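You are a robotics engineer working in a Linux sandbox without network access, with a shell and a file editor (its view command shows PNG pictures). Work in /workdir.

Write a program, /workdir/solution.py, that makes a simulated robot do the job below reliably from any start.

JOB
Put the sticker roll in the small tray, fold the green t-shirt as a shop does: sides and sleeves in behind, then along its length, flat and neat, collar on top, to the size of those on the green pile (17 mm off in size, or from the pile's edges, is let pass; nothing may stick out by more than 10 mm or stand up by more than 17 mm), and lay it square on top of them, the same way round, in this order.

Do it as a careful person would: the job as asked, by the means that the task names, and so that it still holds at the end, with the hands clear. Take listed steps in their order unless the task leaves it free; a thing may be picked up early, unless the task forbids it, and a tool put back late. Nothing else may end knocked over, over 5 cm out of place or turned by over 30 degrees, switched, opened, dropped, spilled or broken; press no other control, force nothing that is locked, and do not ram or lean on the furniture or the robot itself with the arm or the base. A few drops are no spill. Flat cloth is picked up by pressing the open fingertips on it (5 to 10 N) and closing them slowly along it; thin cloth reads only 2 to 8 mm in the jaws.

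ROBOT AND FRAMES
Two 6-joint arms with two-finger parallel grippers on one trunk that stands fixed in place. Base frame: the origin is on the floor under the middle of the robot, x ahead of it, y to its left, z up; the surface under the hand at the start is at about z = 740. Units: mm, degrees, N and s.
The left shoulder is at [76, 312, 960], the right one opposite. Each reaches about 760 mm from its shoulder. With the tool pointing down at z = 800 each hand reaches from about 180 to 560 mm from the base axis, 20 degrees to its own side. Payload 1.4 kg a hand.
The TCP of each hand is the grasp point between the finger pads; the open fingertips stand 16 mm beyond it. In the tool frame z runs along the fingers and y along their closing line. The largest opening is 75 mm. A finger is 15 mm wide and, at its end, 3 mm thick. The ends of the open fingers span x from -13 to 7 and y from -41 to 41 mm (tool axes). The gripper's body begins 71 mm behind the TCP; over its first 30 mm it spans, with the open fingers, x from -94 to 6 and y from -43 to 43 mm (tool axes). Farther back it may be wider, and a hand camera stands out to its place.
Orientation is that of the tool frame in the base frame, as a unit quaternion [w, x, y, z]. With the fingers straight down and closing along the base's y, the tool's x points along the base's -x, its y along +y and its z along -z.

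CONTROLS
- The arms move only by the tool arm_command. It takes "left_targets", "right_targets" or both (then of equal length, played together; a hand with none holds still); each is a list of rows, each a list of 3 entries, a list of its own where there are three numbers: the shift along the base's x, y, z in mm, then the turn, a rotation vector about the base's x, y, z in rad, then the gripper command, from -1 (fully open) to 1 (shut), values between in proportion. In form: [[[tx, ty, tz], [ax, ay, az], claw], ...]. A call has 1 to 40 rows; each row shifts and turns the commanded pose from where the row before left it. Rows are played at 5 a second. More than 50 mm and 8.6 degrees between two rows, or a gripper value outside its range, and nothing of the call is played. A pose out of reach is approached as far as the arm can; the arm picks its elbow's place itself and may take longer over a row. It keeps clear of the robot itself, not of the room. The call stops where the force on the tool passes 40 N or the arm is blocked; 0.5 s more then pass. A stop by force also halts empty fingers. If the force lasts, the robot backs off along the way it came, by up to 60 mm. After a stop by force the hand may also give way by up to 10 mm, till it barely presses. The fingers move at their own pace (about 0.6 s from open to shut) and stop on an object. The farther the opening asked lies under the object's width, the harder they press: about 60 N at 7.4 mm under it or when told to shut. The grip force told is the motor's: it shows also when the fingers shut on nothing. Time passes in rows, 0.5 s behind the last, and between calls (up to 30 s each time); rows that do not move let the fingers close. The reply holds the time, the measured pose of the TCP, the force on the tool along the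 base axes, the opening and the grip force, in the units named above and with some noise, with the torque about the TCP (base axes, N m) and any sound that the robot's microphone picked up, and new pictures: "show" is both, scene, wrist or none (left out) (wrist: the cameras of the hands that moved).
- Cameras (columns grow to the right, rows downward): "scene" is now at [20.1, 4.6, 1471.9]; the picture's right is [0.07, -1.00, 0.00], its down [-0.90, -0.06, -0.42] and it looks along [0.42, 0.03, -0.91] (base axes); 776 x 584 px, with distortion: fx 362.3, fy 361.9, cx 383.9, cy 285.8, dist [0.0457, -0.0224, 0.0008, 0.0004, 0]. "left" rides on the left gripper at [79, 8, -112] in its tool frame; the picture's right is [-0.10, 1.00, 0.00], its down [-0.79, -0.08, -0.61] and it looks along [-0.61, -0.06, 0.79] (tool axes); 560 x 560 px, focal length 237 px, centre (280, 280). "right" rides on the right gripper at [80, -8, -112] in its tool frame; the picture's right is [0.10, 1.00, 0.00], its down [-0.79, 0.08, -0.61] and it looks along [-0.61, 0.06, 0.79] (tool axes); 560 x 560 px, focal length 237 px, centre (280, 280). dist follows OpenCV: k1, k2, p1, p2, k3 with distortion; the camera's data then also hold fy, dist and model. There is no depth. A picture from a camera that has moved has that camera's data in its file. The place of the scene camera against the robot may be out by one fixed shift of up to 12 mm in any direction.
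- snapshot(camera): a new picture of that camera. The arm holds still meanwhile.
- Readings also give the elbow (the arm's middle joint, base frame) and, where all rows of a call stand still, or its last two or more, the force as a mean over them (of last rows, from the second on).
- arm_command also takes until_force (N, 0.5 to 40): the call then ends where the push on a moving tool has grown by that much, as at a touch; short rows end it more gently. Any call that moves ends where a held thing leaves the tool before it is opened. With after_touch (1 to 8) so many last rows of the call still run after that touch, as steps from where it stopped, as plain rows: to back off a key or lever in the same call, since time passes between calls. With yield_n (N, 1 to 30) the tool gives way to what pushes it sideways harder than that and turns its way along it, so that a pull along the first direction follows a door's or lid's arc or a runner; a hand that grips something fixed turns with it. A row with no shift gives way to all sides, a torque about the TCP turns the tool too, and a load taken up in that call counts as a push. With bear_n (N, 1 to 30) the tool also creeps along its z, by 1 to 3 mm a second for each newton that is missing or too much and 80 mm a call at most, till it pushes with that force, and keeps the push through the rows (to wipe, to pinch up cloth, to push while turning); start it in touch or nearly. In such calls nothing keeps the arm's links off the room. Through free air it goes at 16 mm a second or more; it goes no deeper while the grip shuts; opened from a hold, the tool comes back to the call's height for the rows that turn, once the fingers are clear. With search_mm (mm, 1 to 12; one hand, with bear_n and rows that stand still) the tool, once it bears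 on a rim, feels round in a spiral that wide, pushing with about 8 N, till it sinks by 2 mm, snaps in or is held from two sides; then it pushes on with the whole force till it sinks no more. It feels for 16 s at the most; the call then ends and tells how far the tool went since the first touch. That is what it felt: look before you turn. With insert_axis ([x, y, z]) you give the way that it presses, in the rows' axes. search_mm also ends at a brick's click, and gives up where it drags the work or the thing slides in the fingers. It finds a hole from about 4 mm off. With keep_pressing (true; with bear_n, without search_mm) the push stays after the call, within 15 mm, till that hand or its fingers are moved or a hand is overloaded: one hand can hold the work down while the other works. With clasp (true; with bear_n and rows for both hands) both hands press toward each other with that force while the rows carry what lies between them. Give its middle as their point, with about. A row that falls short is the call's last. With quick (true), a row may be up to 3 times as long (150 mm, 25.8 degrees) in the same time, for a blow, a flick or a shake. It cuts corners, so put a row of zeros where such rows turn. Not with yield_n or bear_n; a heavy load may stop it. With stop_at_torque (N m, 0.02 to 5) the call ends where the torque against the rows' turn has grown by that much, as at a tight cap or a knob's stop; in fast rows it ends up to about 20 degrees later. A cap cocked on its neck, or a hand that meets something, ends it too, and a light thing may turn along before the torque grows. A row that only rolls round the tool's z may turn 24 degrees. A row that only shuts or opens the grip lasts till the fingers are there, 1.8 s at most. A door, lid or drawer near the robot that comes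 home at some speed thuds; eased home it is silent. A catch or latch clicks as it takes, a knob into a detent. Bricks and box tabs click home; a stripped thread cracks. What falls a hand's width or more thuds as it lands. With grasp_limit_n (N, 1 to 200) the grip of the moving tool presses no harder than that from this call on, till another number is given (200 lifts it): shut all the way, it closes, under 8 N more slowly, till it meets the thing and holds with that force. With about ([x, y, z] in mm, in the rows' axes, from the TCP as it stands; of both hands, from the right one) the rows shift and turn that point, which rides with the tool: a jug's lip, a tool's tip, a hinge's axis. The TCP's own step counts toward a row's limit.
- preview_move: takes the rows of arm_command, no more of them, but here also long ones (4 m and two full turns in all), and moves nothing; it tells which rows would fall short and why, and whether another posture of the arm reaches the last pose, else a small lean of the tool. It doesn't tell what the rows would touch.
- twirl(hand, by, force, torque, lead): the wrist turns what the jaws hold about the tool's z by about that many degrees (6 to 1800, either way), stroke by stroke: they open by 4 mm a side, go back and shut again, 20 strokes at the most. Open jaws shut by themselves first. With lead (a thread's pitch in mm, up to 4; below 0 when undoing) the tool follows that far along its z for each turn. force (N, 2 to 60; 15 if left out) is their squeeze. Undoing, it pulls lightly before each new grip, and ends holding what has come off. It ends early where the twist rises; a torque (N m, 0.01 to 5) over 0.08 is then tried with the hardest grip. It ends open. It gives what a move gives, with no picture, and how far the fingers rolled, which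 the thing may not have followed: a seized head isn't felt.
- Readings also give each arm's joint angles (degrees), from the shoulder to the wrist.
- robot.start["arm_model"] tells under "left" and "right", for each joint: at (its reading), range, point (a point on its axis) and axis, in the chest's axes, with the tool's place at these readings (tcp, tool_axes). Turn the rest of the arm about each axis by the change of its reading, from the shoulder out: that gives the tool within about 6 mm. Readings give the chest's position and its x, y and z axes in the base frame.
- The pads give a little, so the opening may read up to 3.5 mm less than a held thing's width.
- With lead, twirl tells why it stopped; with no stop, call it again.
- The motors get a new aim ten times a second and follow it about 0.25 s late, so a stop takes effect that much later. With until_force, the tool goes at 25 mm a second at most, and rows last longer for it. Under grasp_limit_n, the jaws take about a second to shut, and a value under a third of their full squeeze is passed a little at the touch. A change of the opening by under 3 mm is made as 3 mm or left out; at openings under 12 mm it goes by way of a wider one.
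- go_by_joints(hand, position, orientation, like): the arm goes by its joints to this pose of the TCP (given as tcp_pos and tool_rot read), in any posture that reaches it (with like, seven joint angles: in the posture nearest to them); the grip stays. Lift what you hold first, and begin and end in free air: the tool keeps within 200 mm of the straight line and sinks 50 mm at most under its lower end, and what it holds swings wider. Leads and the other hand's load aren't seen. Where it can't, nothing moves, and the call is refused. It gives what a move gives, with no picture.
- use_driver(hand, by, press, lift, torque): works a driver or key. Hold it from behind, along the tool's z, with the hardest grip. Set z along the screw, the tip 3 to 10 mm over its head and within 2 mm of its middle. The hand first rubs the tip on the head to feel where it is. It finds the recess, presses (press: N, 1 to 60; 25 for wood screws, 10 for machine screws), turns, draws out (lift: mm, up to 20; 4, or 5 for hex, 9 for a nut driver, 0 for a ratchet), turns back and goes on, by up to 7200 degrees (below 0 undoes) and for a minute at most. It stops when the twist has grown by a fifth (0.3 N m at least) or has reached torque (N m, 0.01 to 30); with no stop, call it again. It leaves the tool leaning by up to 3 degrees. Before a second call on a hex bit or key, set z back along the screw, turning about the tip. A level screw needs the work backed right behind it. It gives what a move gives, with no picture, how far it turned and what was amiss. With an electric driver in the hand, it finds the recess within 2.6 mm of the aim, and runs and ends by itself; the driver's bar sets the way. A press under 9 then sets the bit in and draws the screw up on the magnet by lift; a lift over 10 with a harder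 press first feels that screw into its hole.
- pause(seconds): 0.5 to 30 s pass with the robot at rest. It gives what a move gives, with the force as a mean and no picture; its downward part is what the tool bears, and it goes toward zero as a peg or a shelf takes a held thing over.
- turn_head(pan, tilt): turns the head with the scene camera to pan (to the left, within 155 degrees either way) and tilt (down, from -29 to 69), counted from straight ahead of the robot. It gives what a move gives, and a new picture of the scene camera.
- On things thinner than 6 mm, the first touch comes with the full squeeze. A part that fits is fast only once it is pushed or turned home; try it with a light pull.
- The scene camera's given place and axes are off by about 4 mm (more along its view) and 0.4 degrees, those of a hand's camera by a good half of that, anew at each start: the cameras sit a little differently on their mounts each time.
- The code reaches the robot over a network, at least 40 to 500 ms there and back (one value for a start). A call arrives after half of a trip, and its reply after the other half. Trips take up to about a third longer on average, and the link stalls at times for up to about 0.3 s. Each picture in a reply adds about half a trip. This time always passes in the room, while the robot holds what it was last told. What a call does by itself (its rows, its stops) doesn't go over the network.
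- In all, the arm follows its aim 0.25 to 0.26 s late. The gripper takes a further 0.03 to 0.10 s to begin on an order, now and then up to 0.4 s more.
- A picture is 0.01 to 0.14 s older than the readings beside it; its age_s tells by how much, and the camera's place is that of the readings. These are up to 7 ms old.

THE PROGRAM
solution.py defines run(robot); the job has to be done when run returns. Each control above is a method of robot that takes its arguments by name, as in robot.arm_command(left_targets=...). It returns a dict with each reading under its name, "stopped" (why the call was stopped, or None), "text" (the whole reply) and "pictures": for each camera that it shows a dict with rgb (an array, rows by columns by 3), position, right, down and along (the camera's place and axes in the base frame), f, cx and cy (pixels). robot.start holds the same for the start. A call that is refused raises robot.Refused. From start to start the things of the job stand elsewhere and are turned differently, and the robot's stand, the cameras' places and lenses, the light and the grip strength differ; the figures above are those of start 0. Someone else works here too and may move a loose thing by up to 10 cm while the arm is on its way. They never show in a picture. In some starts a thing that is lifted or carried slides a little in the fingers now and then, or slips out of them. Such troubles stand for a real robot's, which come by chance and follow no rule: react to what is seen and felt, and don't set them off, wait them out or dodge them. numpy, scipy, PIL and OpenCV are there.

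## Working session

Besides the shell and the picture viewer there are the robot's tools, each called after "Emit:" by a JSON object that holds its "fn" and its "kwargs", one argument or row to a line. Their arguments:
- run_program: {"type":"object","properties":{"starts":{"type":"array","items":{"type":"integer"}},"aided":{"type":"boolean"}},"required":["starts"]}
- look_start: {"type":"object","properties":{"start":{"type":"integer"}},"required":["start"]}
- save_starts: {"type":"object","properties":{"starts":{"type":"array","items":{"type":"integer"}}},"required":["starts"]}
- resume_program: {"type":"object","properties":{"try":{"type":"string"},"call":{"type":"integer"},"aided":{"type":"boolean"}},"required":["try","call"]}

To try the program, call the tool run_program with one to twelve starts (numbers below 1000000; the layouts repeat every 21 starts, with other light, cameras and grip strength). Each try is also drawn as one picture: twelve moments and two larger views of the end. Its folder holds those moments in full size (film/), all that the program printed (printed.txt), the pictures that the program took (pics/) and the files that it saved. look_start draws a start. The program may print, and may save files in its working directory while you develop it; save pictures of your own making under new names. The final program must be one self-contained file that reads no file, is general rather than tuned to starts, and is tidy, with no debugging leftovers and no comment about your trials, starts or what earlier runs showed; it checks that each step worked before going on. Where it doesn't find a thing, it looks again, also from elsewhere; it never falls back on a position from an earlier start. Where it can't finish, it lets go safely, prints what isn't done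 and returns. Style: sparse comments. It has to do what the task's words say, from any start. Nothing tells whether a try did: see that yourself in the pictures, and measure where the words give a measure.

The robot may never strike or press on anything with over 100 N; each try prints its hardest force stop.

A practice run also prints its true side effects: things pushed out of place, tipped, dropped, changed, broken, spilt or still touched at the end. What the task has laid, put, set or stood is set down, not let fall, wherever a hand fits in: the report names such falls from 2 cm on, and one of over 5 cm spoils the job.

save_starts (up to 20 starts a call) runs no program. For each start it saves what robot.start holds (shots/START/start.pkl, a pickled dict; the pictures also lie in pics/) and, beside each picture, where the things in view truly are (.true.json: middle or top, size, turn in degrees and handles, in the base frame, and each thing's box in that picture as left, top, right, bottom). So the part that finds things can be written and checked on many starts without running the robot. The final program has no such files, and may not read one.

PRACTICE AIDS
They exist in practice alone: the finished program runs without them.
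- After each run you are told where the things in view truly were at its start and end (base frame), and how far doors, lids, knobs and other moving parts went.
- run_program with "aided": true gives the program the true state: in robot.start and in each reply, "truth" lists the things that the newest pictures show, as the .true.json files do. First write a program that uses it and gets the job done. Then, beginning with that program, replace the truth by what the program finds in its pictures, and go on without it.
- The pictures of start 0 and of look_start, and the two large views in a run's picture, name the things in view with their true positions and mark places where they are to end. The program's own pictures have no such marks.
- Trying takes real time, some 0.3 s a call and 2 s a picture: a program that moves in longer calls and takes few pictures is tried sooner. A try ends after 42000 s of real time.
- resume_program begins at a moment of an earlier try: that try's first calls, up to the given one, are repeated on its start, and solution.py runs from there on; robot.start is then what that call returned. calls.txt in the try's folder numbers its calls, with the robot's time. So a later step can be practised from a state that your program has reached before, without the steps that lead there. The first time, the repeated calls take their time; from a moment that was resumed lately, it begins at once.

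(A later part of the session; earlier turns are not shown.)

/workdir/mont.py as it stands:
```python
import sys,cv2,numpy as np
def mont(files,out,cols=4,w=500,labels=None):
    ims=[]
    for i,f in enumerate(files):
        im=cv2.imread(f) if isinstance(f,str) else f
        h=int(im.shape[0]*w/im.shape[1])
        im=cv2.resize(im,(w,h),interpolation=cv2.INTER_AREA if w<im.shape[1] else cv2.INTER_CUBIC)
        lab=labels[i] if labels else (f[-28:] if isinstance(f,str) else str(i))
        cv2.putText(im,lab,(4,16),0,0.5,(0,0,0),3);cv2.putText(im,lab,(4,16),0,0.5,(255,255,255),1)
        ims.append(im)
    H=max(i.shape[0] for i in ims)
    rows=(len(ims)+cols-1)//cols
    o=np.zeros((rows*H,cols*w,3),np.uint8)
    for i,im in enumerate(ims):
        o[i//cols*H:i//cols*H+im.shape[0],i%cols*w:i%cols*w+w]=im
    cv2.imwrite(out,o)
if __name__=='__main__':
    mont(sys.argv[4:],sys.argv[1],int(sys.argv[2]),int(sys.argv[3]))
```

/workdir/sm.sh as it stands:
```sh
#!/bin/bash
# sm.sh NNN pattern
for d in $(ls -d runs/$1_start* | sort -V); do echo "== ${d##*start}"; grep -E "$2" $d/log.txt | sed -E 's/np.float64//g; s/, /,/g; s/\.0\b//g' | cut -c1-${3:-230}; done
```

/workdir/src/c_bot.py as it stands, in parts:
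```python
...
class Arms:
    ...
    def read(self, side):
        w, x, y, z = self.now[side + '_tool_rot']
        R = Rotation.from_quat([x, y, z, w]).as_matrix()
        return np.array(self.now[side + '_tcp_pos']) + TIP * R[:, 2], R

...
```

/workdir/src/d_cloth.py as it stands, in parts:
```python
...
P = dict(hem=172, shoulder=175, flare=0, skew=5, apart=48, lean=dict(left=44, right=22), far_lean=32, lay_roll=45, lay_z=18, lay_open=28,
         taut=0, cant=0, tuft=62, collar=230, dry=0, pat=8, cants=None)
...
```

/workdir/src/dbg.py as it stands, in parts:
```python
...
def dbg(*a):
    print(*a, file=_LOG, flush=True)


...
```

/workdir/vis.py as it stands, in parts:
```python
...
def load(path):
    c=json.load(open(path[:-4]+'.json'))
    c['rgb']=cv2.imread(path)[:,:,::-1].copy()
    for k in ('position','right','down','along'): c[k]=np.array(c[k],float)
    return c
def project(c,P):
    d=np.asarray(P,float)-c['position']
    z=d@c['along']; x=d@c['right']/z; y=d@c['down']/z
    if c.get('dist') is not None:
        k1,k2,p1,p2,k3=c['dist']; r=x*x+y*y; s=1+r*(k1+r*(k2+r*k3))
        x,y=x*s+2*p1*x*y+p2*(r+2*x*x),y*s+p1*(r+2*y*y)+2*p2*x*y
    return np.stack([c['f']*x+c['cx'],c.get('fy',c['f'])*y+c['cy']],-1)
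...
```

View /workdir/pics/m3.png

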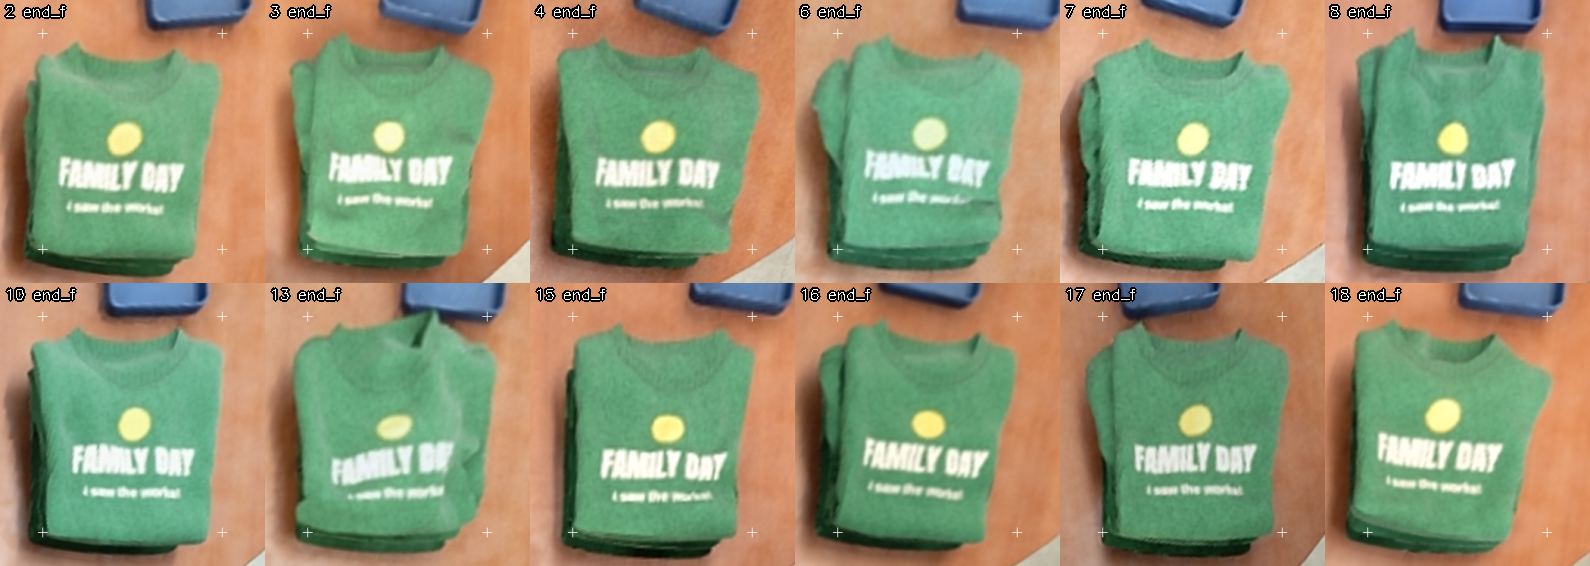

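```bash
cd /workdir && cat > t43.py <<'EOF'
# hem and neck offsets through the stages
import glob,re,ast,sys,numpy as np
rows=[]
for d in sorted(glob.glob('runs/%s_*'%sys.argv[1]),key=lambda d:(d[:8],int(re.findall(r'\d+',d)[-1]))):
    T=re.sub(r'np\.float64\(([^)]*)\)',r'\1',open(d+'/log.txt').read()); L=T.split('\n')
    own=lambda l: np.array(ast.literal_eval(re.findall(r'own (\[\[.*?\]\])',l)[0]))
    neck=lambda l: np.array(ast.literal_eval(re.findall(r'neck (\[.*?\])',l)[0]))
    try:
        st=[l for l in L if l.startswith('STRIP strip')][0]; e=ast.literal_eval(st[st.index('[['):st.index(']]')+2])
        ih=[i for i,l in enumerate(L) if l.startswith('TRUTH hang')][0]; dn=[l for l in L if l.startswith('PACK down')]
        dn[0]
    except IndexError: continue
    s=[l for l in L[:ih] if l.startswith(' t')][-1]; P=[np.array(ast.literal_eval(x)) for x in re.findall(r'[LR] (\[.*?\])',s)]
    v=(P[0]-P[1])*[1,1,0]; v=v/np.linalg.norm(v); c=(P[0]+P[1])/2
    a=own(st)[:2,1]-neck(st)[1]; h=(own(L[ih])[:2]-neck(L[ih]))@v; f=own(dn[0])[:2,1]-neck(dn[0])[1]; g=own(dn[-1])[:2,1]-neck(dn[-1])[1]
    cl=[ast.literal_eval(l[7:]) for l in L[:ih] if l.startswith('CLOSED')][-2:]
    print(d[5:].replace('_start',' '),'hemw',e[0][1]-e[0][0],'strip',a,'hang',(h-a).round().astype(int),'down',f-a,g-a,'neck hang',int((neck(L[ih])-c)@v),'down',neck(dn[0])[1],'z',own(L[ih])[:2,2],'dx',[int(x[0][0]-x[1][0]) for x in cl if len(x)==2])
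    rows.append([*(h-a),*(f-a),*(g-a)])
print(np.mean(rows,0).round(),np.std(rows,0).round())
EOF
python3 t43.py "02[69]"; grep -vE "^ t|miss|emblem|  off|bare" runs/029_start13/log.txt | sed 's/np.float64//g' | cut -c1-220 | sed -n 5,50p
```

```text
026 0 hemw 190 strip [ 65 -18] hang [  7 -14] down [ -1 -10] [  3 -10] neck hang -21 down -15 z [806 810] dx [5, 3]
026 1 hemw 181 strip [ 25 -55] hang [30 11] down [18 12] [23 15] neck hang -15 down -8 z [787 807] dx [6, 3]
026 3 hemw 172 strip [ 20 -51] hang [27 10] down [36 20] [39 16] neck hang 6 down 2 z [796 807] dx [7, 4]
026 5 hemw 179 strip [ 39 -29] hang [12 13] down [16 12] [16 12] neck hang -6 down 10 z [797 811] dx [5, 0]
026 6 hemw 170 strip [ 17 -23] hang [27 18] down [24 11] [32  1] neck hang -15 down -1 z [799 809] dx [4, 8]
026 7 hemw 180 strip [ 44 -25] hang [23  4] down [35  6] [27  5] neck hang 0 down -5 z [799 809] dx [3, 4]
026 9 hemw 174 strip [ 23 -40] hang [ 23 -14] down [ 16 -13] [ 16 -13] neck hang -2 down 2 z [807 816] dx [6, 6]
026 11 hemw 175 strip [ 22 -24] hang [32 11] down [20  0] [20  0] neck hang -12 down 2 z [802 807] dx [4, 4]
026 12 hemw 173 strip [ 27 -23] hang [ 16 -24] down [ 45 -20] [ 28 -20] neck hang 7 down 0 z [787 787] dx [6, 6]
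026 14 hemw 184 strip [ 39 -29] hang [ 42 -22] down [  7 -15] [ 12 -24] neck hang 1 down 14 z [815 803] dx [6, 3]
026 19 hemw 164 strip [ 12 -23] hang [18  5] down [25 10] [25  8] neck hang -12 down -3 z [811 802] dx [5, 2]
029 2 hemw 189 strip [ 39 -46] hang [2 6] down [8 5] [8 5] neck hang 0 down 11 z [791 800] dx [5, -1]
029 3 hemw 181 strip [ 27 -48] hang [60 12] down [73 18] [69 17] neck hang -2 down -3 z [789 820] dx [3, 2]
029 4 hemw 175 strip [ 14 -64] hang [47 15] down [56 31] [51 33] neck hang 4 down -1 z [794 812] dx [4, 8]
029 6 hemw 182 strip [ 25 -54] hang [50 19] down [64 18] [72 24] neck hang -7 down -2 z [798 803] dx [5, 5]
029 7 hemw 195 strip [ 78 -45] hang [ 0 -9] down [23 -5] [31  2] neck hang -2 down -3 z [802 812] dx [6, 0]
029 8 hemw 185 strip [ 48 -34] hang [  8 -27] down [  0 -42] [ 13 -29] neck hang -11 down 7 z [777 797] dx [4, -1]
029 10 hemw 179 strip [ 35 -23] hang [24 -5] down [21 -2] [23  1] neck hang 0 down -6 z [803 803] dx [4, 3]
029 13 hemw 199 strip [ 31 -73] hang [  5 -13] down [  9 -16] [ 14 -10] neck hang 4 down 24 z [791 799] dx [11, 6]
029 15 hemw 174 strip [ 35 -20] hang [11 -4] down [15 -5] [14 11] neck hang 0 down 7 z [792 801] dx [6, 2]
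029 16 hemw 177 strip [ 38 -30] hang [ 23 -16] down [ 14 -18] [37 -5] neck hang 0 down -15 z [804 804] dx [0, 3]
029 17 hemw 183 strip [ 38 -40] hang [36  1] down [46  2] [46  6] neck hang 4 down 3 z [803 809] dx [5, 0]
029 18 hemw 176 strip [ 22 -35] hang [-12 -40] down [ -5 -34] [-12 -30] neck hang 25 down 23 z [788 807] dx [1, 2]
[22. -3. 25. -2. 26.  1.] [17. 16. 20. 17. 19. 16.]
  tray [118. 113.] 12841 1.0
SCENE [343.83185841 307.64823009 740.        ] [ 638.28460693 -319.62310791  744.        ] [ 430.80840998 -315.80390948  778.        ]
fold -1 {'left': array([301., 234., 743.]), 'right': array([ 350., -152.,  743.])} [('l', 97, -12, 0), ('r', 99, 14, 0)]
  outline [-0.4  4.6  0.6] [-1.5 -2.6 -1.6] step [-0.4  4.6  0.6] n 601 misfit 0.17
  outline [-5.2 -1.9 -4.2] [ 0.7 -0.8 -2.5] step [ 0.8 -9.4 -4.4] n 557 misfit 0.25
  outline [-1.2  4.2 -1.2] [-1.2 -3.1 -1.6] step [-2.6  0.1 -3.6] n 575 misfit 0.19
  outline [-6.4  1.  -1.6] [ 0.6 -0.5 -2.5] step [-0.7  1.   0.7] n 541 misfit 0.27
CLOSED [[-7.0, -1.0, -1.0], [-6.0, 1.0, -2.0]]
PINCH a [(['left'], 2.8), (['right'], 4.1)]
STRIP one at [463, 26] 7 [[-116, 107], [-116, 117], [-123, 124], [-123, 206], [-114, 149]] spot [333, -31] len 439 own [[38, 89], [21, -74], [346, 0], [309, 189]] neck [428, -35] top 778.0
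fold 1 {'right': array([255.,  71., 743.]), 'left': array([636., 102., 743.])} [('r', 173, -8, 0), ('l', 174, 34, 0)]
  outline [-6.9  4.6  7.2] [0.1 0.9 0.7] step [-6.5  2.1 -2.5] n 337 misfit 0.22
  outline [  0.9   3.3 -14.5] [-1.   0.3 -4.1] step [  2.3  -1.4 -12. ] n 486 misfit 0.28
  outline [-7.9  1.9  8.1] [-0.1  3.3  2. ] step [-1.2 -2.7  2.5] n 332 misfit 0.30
  outline [  2.3   2.6 -15.4] [-1.2  0.3 -4.4] step [ 1.8  1.1 -8.4] n 547 misfit 0.28
CLOSED [[-2.0, 7.0, -3.0], [11.0, 2.0, -1.0]]
PINCH b [(['right'], 2.5), (['left'], 3.5)]
  preview 8 right hand would fall short: row 2 (row 2: the arm would meet the other arm; short by 6.0 mm and 0.0 degrees; no clear posture reaches the last pose from here; it does with the tool turned by [1.0, 15.0, 0.0]
  preview 13 right hand would fall short: row 2 (row 2: the arm would meet the other arm; short by 6.0 mm and 0.0 degrees; no clear posture reaches the last pose from here; it does with the tool turned by [1.0, 15.0, 0.0
  preview 19 right hand would fall short: row 2 (row 2: the arm would meet the other arm; short by 6.0 mm and 0.0 degrees; no clear posture reaches the last pose from here; it does with the tool turned by [1.0, 15.0, 0.0
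CLOSED [[1.0, 17.0, -2.0]]
PINCH b [(['right'], 3.5)]
STRIP strip at [475, -14] 2 [[-99, 100], [-90, 90], [-88, 90], [-78, 100], [-69, 117]] spot [332, 20] len 440 own [[5, 62], [24, -42], [333, 58], [309, -23]] neck [426, 31] top 775.0
  print [ -4 -10] score 0.49
PUSH [-21.  56.   0.] [-7. 53.  0.] 8
FRAME 423.7693944571134 -263.13213050249556 8.406295282241336
  print [1 1] score 0.94
  print [  1 -12] score 0.90
  print [ 1 -1] score 0.87
  print [-1 -5] score 0.80
  outline [-12.4 -40.8 -14.7] [36.5 -7.4  1.2] step [-10.5 -47.3 -15.1] n 517 misfit 0.64
  print [ -5 -16] score 0.50
  outline [  7.8  43.9 -44.6] [-23.2  -3.3  -3.5] step [ 12.2  37.7 -39.6] n 529 misfit 0.36
  print [-3 12] score 0.65
  outline [ 28.6  -9.  -98.1] [63.2 -2.6  1.8] step [ 30.4 -15.2 -98.8] n 554 misfit 0.22
  print [ -4 -23] score 0.53
  outline [ 11.7  28.5 -45.4] [-30.8  -6.   -4.3] step [ 16.6  23.1 -40.7] n 554 misfit 0.35
  print [-2 19] score 0.39
CLOSED [[14.0, -12.0, -1.0], [3.0, 5.0, -1.0]]
PINCH c [(['left'], 4.1), (['right'], 4.1)]
CLOSED [[9.0, -6.0, 2.0], [3.0, 1.0, -0.0]]
PINCH d [(['left'], 6.4), (['right'], 4.6)]
TRUTH hang top 1011.0 c [463.0, -25.0, 907.0] own [[426, 26, 791], [456, -96, 799], [468, -3, 838], [472, -51, 916]] neck [503.0, -11.0, 794.0] corners [[507, -114], [517, 54], [407, 50], [378, -81]]
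PACK down top 836.0 [[-72, -95], [-76, 83], [104, -100], [74, 100]] own [[77, 64], [106, -65], [68, 26], [7, -32]] neck [112, 24]
LAY -2 4 W205 c0
PACK down top 839.0 [[-65, -95], [-66, 84], [105, -104], [105, 89]] own [[112, 57], [113, -71], [79, 13], [9, -34]] neck [122, 12]
```

```bash
cd /workdir && cat > st.py <<'EOF'
# st.py NNN name [z] [starts]: top views of the working area
import sys,glob,re,os
from vis import load
from mont import mont
G={}; exec(open('src/a_geo.py').read()+open('src/b_see.py').read()+'\ndef dbg(*a): pass',G)
ims=[];lab=[]
for name in sys.argv[2].split(','):
  for d in sorted(glob.glob('runs/%s_*'%sys.argv[1]),key=lambda d:int(re.findall(r'\d+',d)[-1])):
    k=d.split('start')[1]; f=d+'/'+name+'.png'
    if not os.path.exists(f) or (len(sys.argv)>3 and k not in sys.argv[3].split(',')): continue
    ims.append(G['top_view'](load(f),746,G['vec'](190,-170),(540,440 if name=='mapb' else 320))[::-1,::-1,::-1].copy()); lab.append(k+' '+name)
mont(ims,'pics/m4.png',6,250,lab)
EOF
python3 st.py 029 mapc
```

```text
(no output)
```

View /workdir/pics/m4.png

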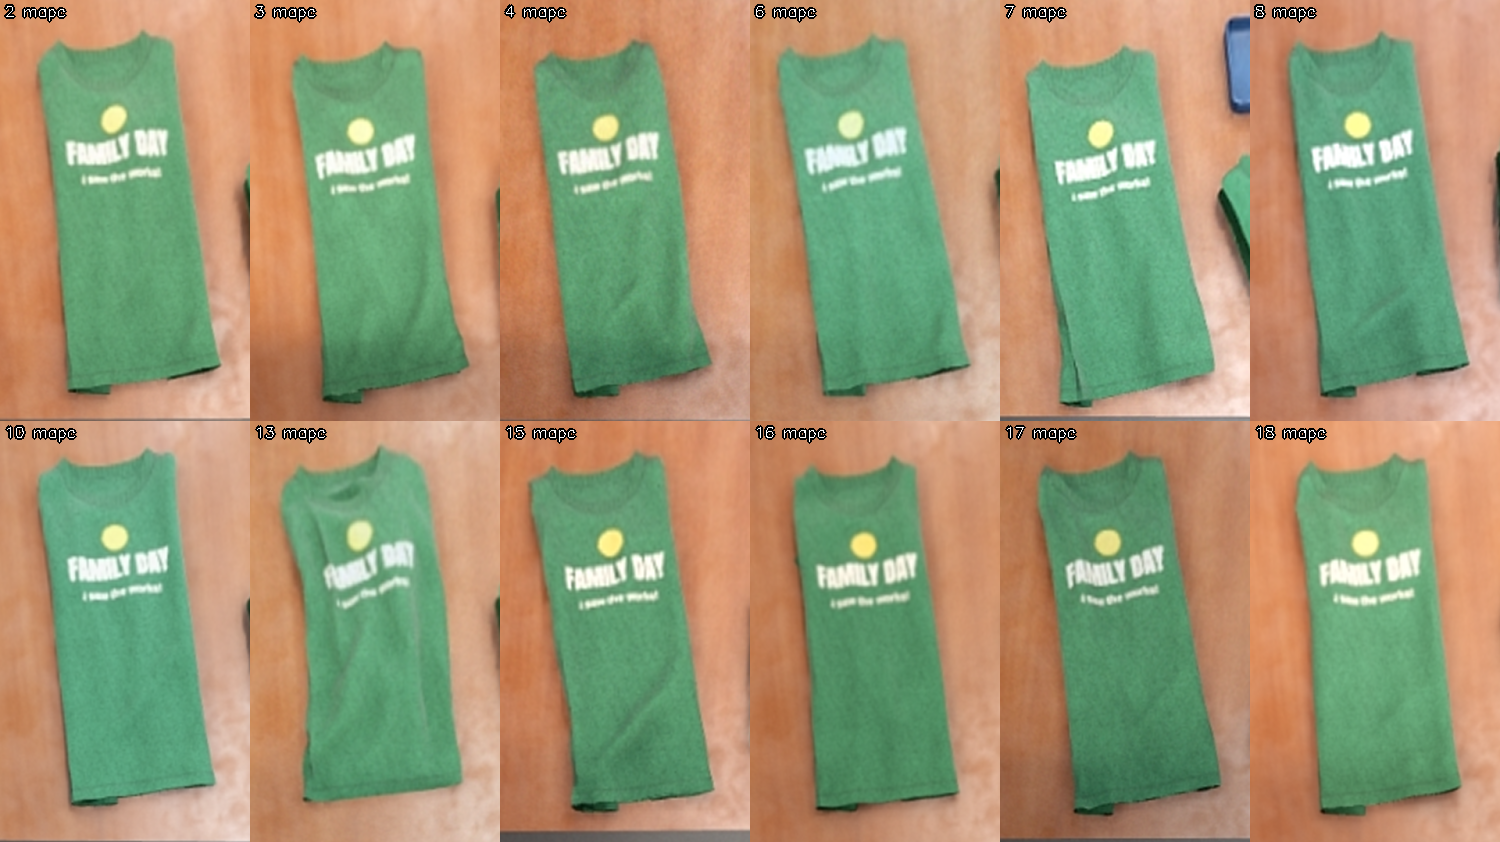

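```bash
cd /workdir && python3 st.py 029 mapb; ./sm.sh 029 "^PINCH a|STRIP one" 250 | sed -E 's/STRIP one at \[[0-9,-]*\]//; s/\(\[.(left|right).\],//g' | tr '\n' ' ' | sed 's/==/\n/g'
```

```text
 2 PINCH a [3.9),1.8)] PINCH a [3.9)]  8 [[-124,125],[-127,127],[-127,127],[-127,171],[-127,149]] spot [336,-37] len 449 own [[-8,122],[-5,-80],[339,13],[321,155]] neck [422,-43] top 769 
 3 PINCH a [4.3),2.8)]  6 [[-130,121],[-123,124],[-126,126],[-126,198],[-128,146]] spot [332,-33] len 444 own [[-3,123],[13,-73],[361,12],[318,201]] neck [434,-26] top 765 
 4 PINCH a [3.9),3.5)]  10 [[-130,123],[-124,124],[-125,125],[-125,178],[-132,123]] spot [331,-36] len 441 own [[-7,121],[1,-94],[354,-13],[320,164]] neck [425,-41] top 768 
 6 PINCH a [4.1),4)]  10 [[-125,126],[-126,126],[-127,126],[-127,182],[-127,156]] spot [334,-39] len 446 own [[-2,128],[1,-73],[344,19],[321,160]] neck [429,-36] top 764 
 7 PINCH a [3.1),3.1)]  11 [[-121,121],[-123,123],[-125,125],[-125,162],[-127,151]] spot [331,-37] len 443 own [[-10,125],[0,-71],[346,24],[332,162]] neck [424,-32] top 768 
 8 PINCH a [2.8),2.1)]  10 [[-122,118],[-121,123],[-125,122],[-127,177],[-126,139]] spot [329,-42] len 447 own [[2,116],[0,-58],[349,20],[342,185]] neck [431,-41] top 765 
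 10 PINCH a [4.3),4.3)]  6 [[-126,125],[-127,126],[-126,126],[-123,160],[-122,127]] spot [337,-35] len 440 own [[-8,122],[0,-73],[333,10],[329,150]] neck [424,-38] top 770 
 13 PINCH a [2.8),4.1)]  7 [[-116,107],[-116,117],[-123,124],[-123,206],[-114,149]] spot [333,-31] len 439 own [[38,89],[21,-74],[346,0],[309,189]] neck [428,-35] top 778 
 15 PINCH a [4.3),4)]  9 [[-126,125],[-127,127],[-127,127],[-124,185],[-122,137]] spot [340,-38] len 443 own [[-18,130],[-15,-60],[325,0],[298,181]] neck [408,-36] top 766 
 16 PINCH a [4.3),4)]  7 [[-128,126],[-125,125],[-124,124],[-123,186],[-126,149]] spot [333,-41] len 440 own [[2,124],[-1,-72],[335,13],[330,182]] neck [430,-46] top 762 
 17 PINCH a [3.1),3.1)]  9 [[-124,124],[-125,125],[-127,128],[-127,196],[-128,157]] spot [334,-37] len 445 own [[-10,128],[2,-60],[338,21],[316,200]] neck [422,-29] top 763 
 18 PINCH a [4.1),3.8)]  7 [[-125,123],[-122,124],[-125,124],[-125,191],[-128,149]] spot [336,-42] len 447 own [[-1,122],[4,-71],[343,20],[326,194]] neck [430,-40] top 765 
```

View /workdir/pics/m4.png

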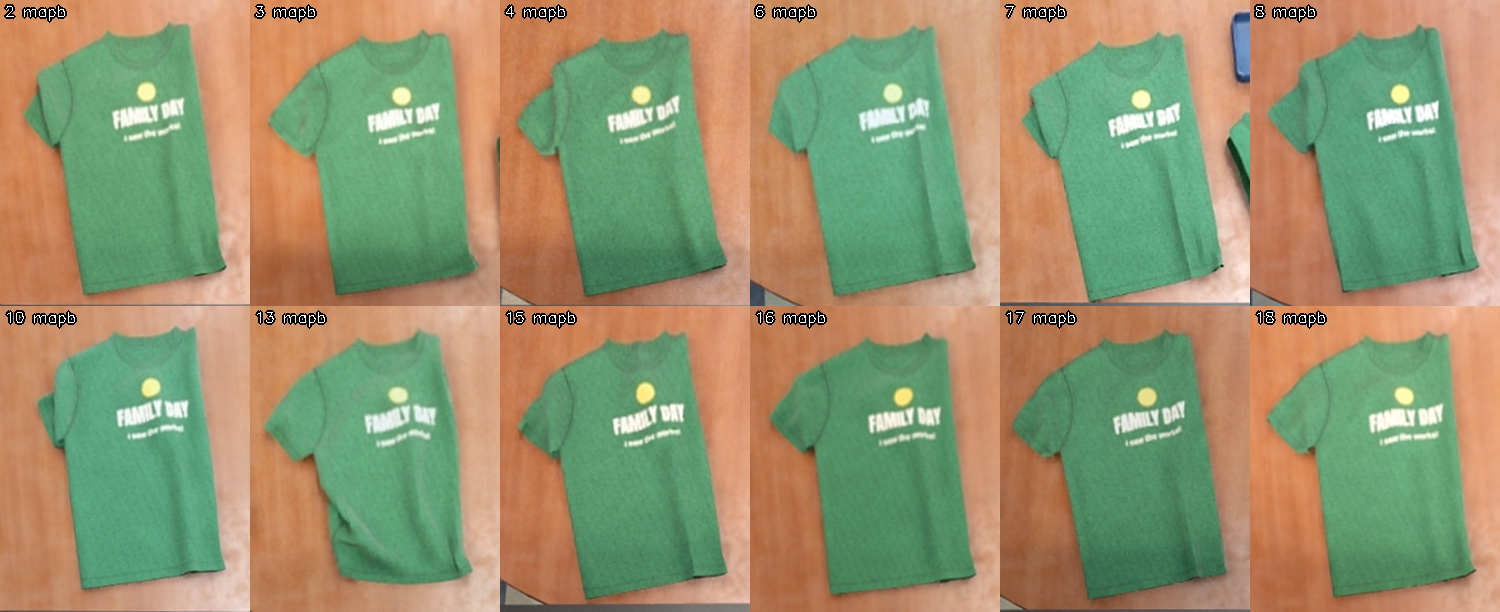

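```bash
cd /workdir && cat > t44.py <<'EOF'
import glob,re,ast,sys,numpy as np
out={'a':[],'b':[]}
for d in sorted(glob.glob('runs/%s_*'%sys.argv[1]),key=lambda d:(d[:8],int(re.findall(r'\d+',d)[-1]))):
    try: T=re.sub(r'np\.float64\(([^)]*)\)',r'\1',open(d+'/log.txt').read())
    except OSError: continue
    L=T.split('\n')
    for tag,H,name in (('a','L','one'),('b','R','strip')):
        I=[i for i,l in enumerate(L) if l.startswith('PINCH '+tag)]; S=[l for l in L if l.startswith('STRIP '+name)]
        if not I or not S or 'own' not in S[0]: continue
        w=[float(x) for l in L[I[0]-4:I[0]+25] if l.startswith(' t') for x in re.findall(H+r' \[.*?\] F\[.*?\] w([-\d.]+)',l)[:1]]
        w=[x for x in w if x<10][:5]
        own=ast.literal_eval(re.findall(r'own (\[\[.*?\]\])',S[0])[0]); e=ast.literal_eval(S[0][S[0].index('[['):S[0].index(']]')+2])
        stop='S' if any('left the tool' in l for l in L[I[0]-4:I[0]]) else ''
        out[tag].append((w[1],w,d[5:].replace('_start','/'),len(I),own[:2],e[0][1]-e[0][0],S[0].split()[-1][:3],stop))
for k,v in out.items():
    print(k,len(v),np.percentile([r[0] for r in v],[5,10,25,50,75,95]))
    for r in sorted(v)[:14]: print('  ',*r[1:])
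    print('  high tops',[(r[0],r[2],r[6]) for r in v if int(r[6])>772])
EOF
python3 t44.py "02[1-9]"
```

```text
a 69 [3.04 3.1  3.8  4.   4.2  4.36]
   [3.0, 2.8, 2.5, 2.8] 029/13 1 [[38, 89], [21, -74]] 223 778 
   [3.5, 2.8, 2.8, 2.8] 029/8 1 [[2, 116], [0, -58]] 240 765 
   [3.0, 3.0, 3.0, 3.0] 022/13 1 [[2, 118], [10, -92]] 250 762 
   [3.0, 3.0, 3.0, 3.2] 021/13 1 [[2, 117], [12, -90]] 247 764 
   [3.1, 3.1, 3.1, 3.1] 021/3 1 [[-1, 114], [14, -79]] 233 766 
   [3.1, 3.1, 3.1, 3.1] 021/7 1 [[-10, 125], [5, -74]] 242 764 
   [3.1, 3.1, 3.1, 3.1] 029/17 1 [[-10, 128], [2, -60]] 248 763 
   [3.1, 3.1, 3.1, 3.1] 029/7 1 [[-10, 125], [0, -71]] 242 768 
   [3.2, 3.2, 3.0, 3.0] 025/13 1 [[0, 116], [13, -81]] 246 769 
   [3.3, 3.3, 3.0, 3.0] 026/1 1 [[-3, 117], [8, -92]] 251 765 
   [3.8, 3.6, 3.4, 3.4] 021/17 1 [[-12, 123], [3, -64]] 244 769 
   [3.7, 3.7, 3.4, 3.4] 025/3 1 [[-3, 114], [23, -54]] 236 770 
   [3.7, 3.7, 3.5, 3.5] 026/11 1 [[-8, 135], [-6, -73]] 261 767 
   [3.9, 3.7, 3.6, 3.6] 025/7 1 [[-8, 129], [3, -66]] 246 764 
  high tops [(4.1, '022/1', '776'), (4.1, '026/12', '773'), (2.8, '029/13', '778')]
b 69 [2.44 2.68 3.1  3.5  3.9  4.3 ]
   [2.3, 2.3, 3.5, 3.5, 3.5] 022/4 2 [[-9, 55], [4, -35]] 186 773 
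   [2.5, 2.3, 2.3, 2.3] 021/13 1 [[11, 3], [12, -34]] 168 777 
   [2.4, 2.4, 2.4, 2.4] 021/8 1 [[2, 16], [7, -20]] 166 777 
   [2.4, 2.4, 3.8, 3.5, 3.5] 022/8 2 [[-7, 66], [11, -36]] 198 761 
   [2.5, 2.5, 3.5, 3.5, 3.5] 029/13 2 [[5, 62], [24, -42]] 199 775 
   [3.1, 2.5, 4.0, 4.0, 4.0] 025/14 2 [[-8, 41], [8, -28]] 186 765 
   [2.7, 2.6, 3.9, 3.7, 3.7] 029/7 2 [[-14, 83], [0, -40]] 195 764 
   [2.7, 2.7, 2.7, 2.7] 021/4 1 [[-5, 16], [-1, -26]] 172 766 
   [3.1, 2.8, 2.8, 2.8] 025/8 1 [[0, 10], [3, -27]] 167 765 
   [3.1, 2.8, 2.8, 2.8] 026/3 1 [[-3, 35], [13, -36]] 172 766 
   [3.0, 3.0, 3.0, 2.7] 026/0 1 [[-8, 40], [-1, -43]] 190 765 
   [3.0, 3.0, 3.0, 3.0] 025/17 1 [[-13, 37], [-4, -25]] 169 766 
   [3.2, 3.0, 3.0, 3.0] 025/10 1 [[-3, 14], [9, -25]] 158 764 
   [3.1, 3.1, 3.1, 2.9] 022/7 1 [[-14, 36], [-1, -27]] 176 767 
  high tops [(2.4, '021/8', '777'), (2.3, '021/13', '777'), (2.3, '022/4', '773'), (2.5, '029/13', '775')]
```

```bash
cd /workdir && cat > t45.py <<'EOF'
# hang views, rectified on the vertical plane of the hem half
import glob,re,ast,sys,numpy as np
from vis import *
from mont import mont
ims=[];lab=[]
for d in sorted(glob.glob('runs/%s_*'%sys.argv[1]),key=lambda d:(d[:8],int(re.findall(r'\d+',d)[-1]))):
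    T=re.sub(r'np\.float64\(([^)]*)\)',r'\1',open(d+'/log.txt').read()); L=T.split('\n')
    try: ih=[i for i,l in enumerate(L) if l.startswith('TRUTH hang')][0]
    except IndexError: continue
    own=np.array(ast.literal_eval(re.findall(r'own (\[\[.*?\]\])',L[ih])[0]))
    s=[l for l in L[:ih] if l.startswith(' t')][-1]; P=[np.array(ast.literal_eval(x)) for x in re.findall(r'[LR] (\[.*?\])',s)]
    v=(P[0]-P[1])*[1,1,0]; v=v/np.linalg.norm(v); c=(P[0]+P[1])/2; u=np.cross(v,[0,0,1])
    cam=load(d+'/d_hang_scene.png'); Z,Tt=np.mgrid[110:-200:-1,130:-130:-1]
    uv=project(cam,c-25*u+Z[...,None]*np.array([0,0,1.])+Tt[...,None]*v).astype(np.float32)
    ims.append(cv2.remap(cam['rgb'],uv[...,0],uv[...,1],cv2.INTER_CUBIC)[:,:,::-1].copy()); lab.append(d[5:].replace('_start',' '))
mont(ims,'pics/m4.png',6,260,lab)
EOF
python3 t45.py 029
```

```text
(no output)
```

View /workdir/pics/m4.png

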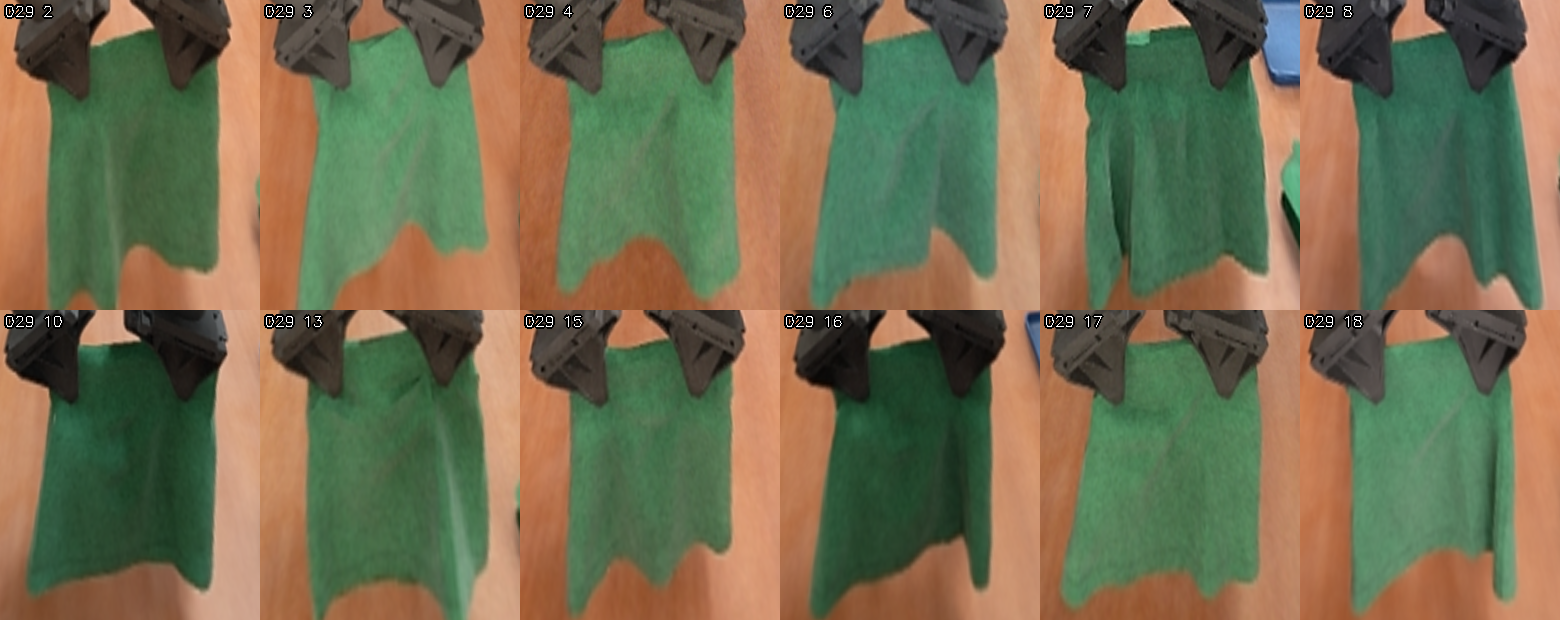

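```bash
cd /workdir && ls && wc -l src/*.py && cat mk.sh && cat src/x1.py
```

```text
__pycache__
cal.pkl
cal.py
cal.txt
coll.pkl
crop.py
downs.pkl
e1.py
e2.py
e3.py
ed.py
fake.py
hang.py
hc.py
layouts.pkl
lib.py
mk.sh
mont.py
off.py
om.py
pics
pk.py
prev_s.pkl
reg.pkl
runs
shots
sm.sh
solution.py
src
src_v1
src_v2
src_v3
src_v4
src_v5
src_v6
st.py
start0
sum.py
t1.py
t10.py
t11.py
t12.py
t13.py
t14.py
t15.py
t16.py
t17.py
t18.py
t19.py
t2.py
t20.py
t21.py
t22.py
t23.py
t24.py
t25.py
t26.py
t27.py
t28.py
t29.py
t3.py
t30.py
t31.py
t32.py
t33.py
t34.py
t35.py
t36.py
t37.py
t38.py
t39.py
t4.py
t40.py
t41.py
t42.py
t43.py
t44.py
t45.py
t5.py
t6.py
t7.py
t8.py
t9.py
views.sh
vis.py
wc.py
  211 src/a_geo.py
  372 src/b_see.py
  221 src/c_bot.py
  152 src/c_roll.py
  325 src/d_cloth.py
  126 src/dbg.py
   35 src/e_run.py
   10 src/x1.py
   20 src/x2.py
   49 src/x3.py
 1521 total
#!/bin/bash
cd /workdir/src; cat a_geo.py dbg.py b_see.py c_bot.py c_roll.py d_cloth.py e_run.py "$@" > /workdir/solution.py && python3 -m py_compile /workdir/solution.py


def dbg_setup(robot):
    global stow_roll
    k = dbg_layout(robot)
    i = [2, 3, 4, 6, 7, 8, 10, 13, 15, 16, 17, 18].index(k)
    V = dict([dict(shoulder=170, flare=0), dict(shoulder=162, flare=10)][i % 2], hem=180, apart=(46, 53)[i // 2 % 2], cants=[None, [3], [6]][i // 4])
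    P.update(V)
    dbg('PARAM', k, V)
    stow_roll = dbg_no_roll
```

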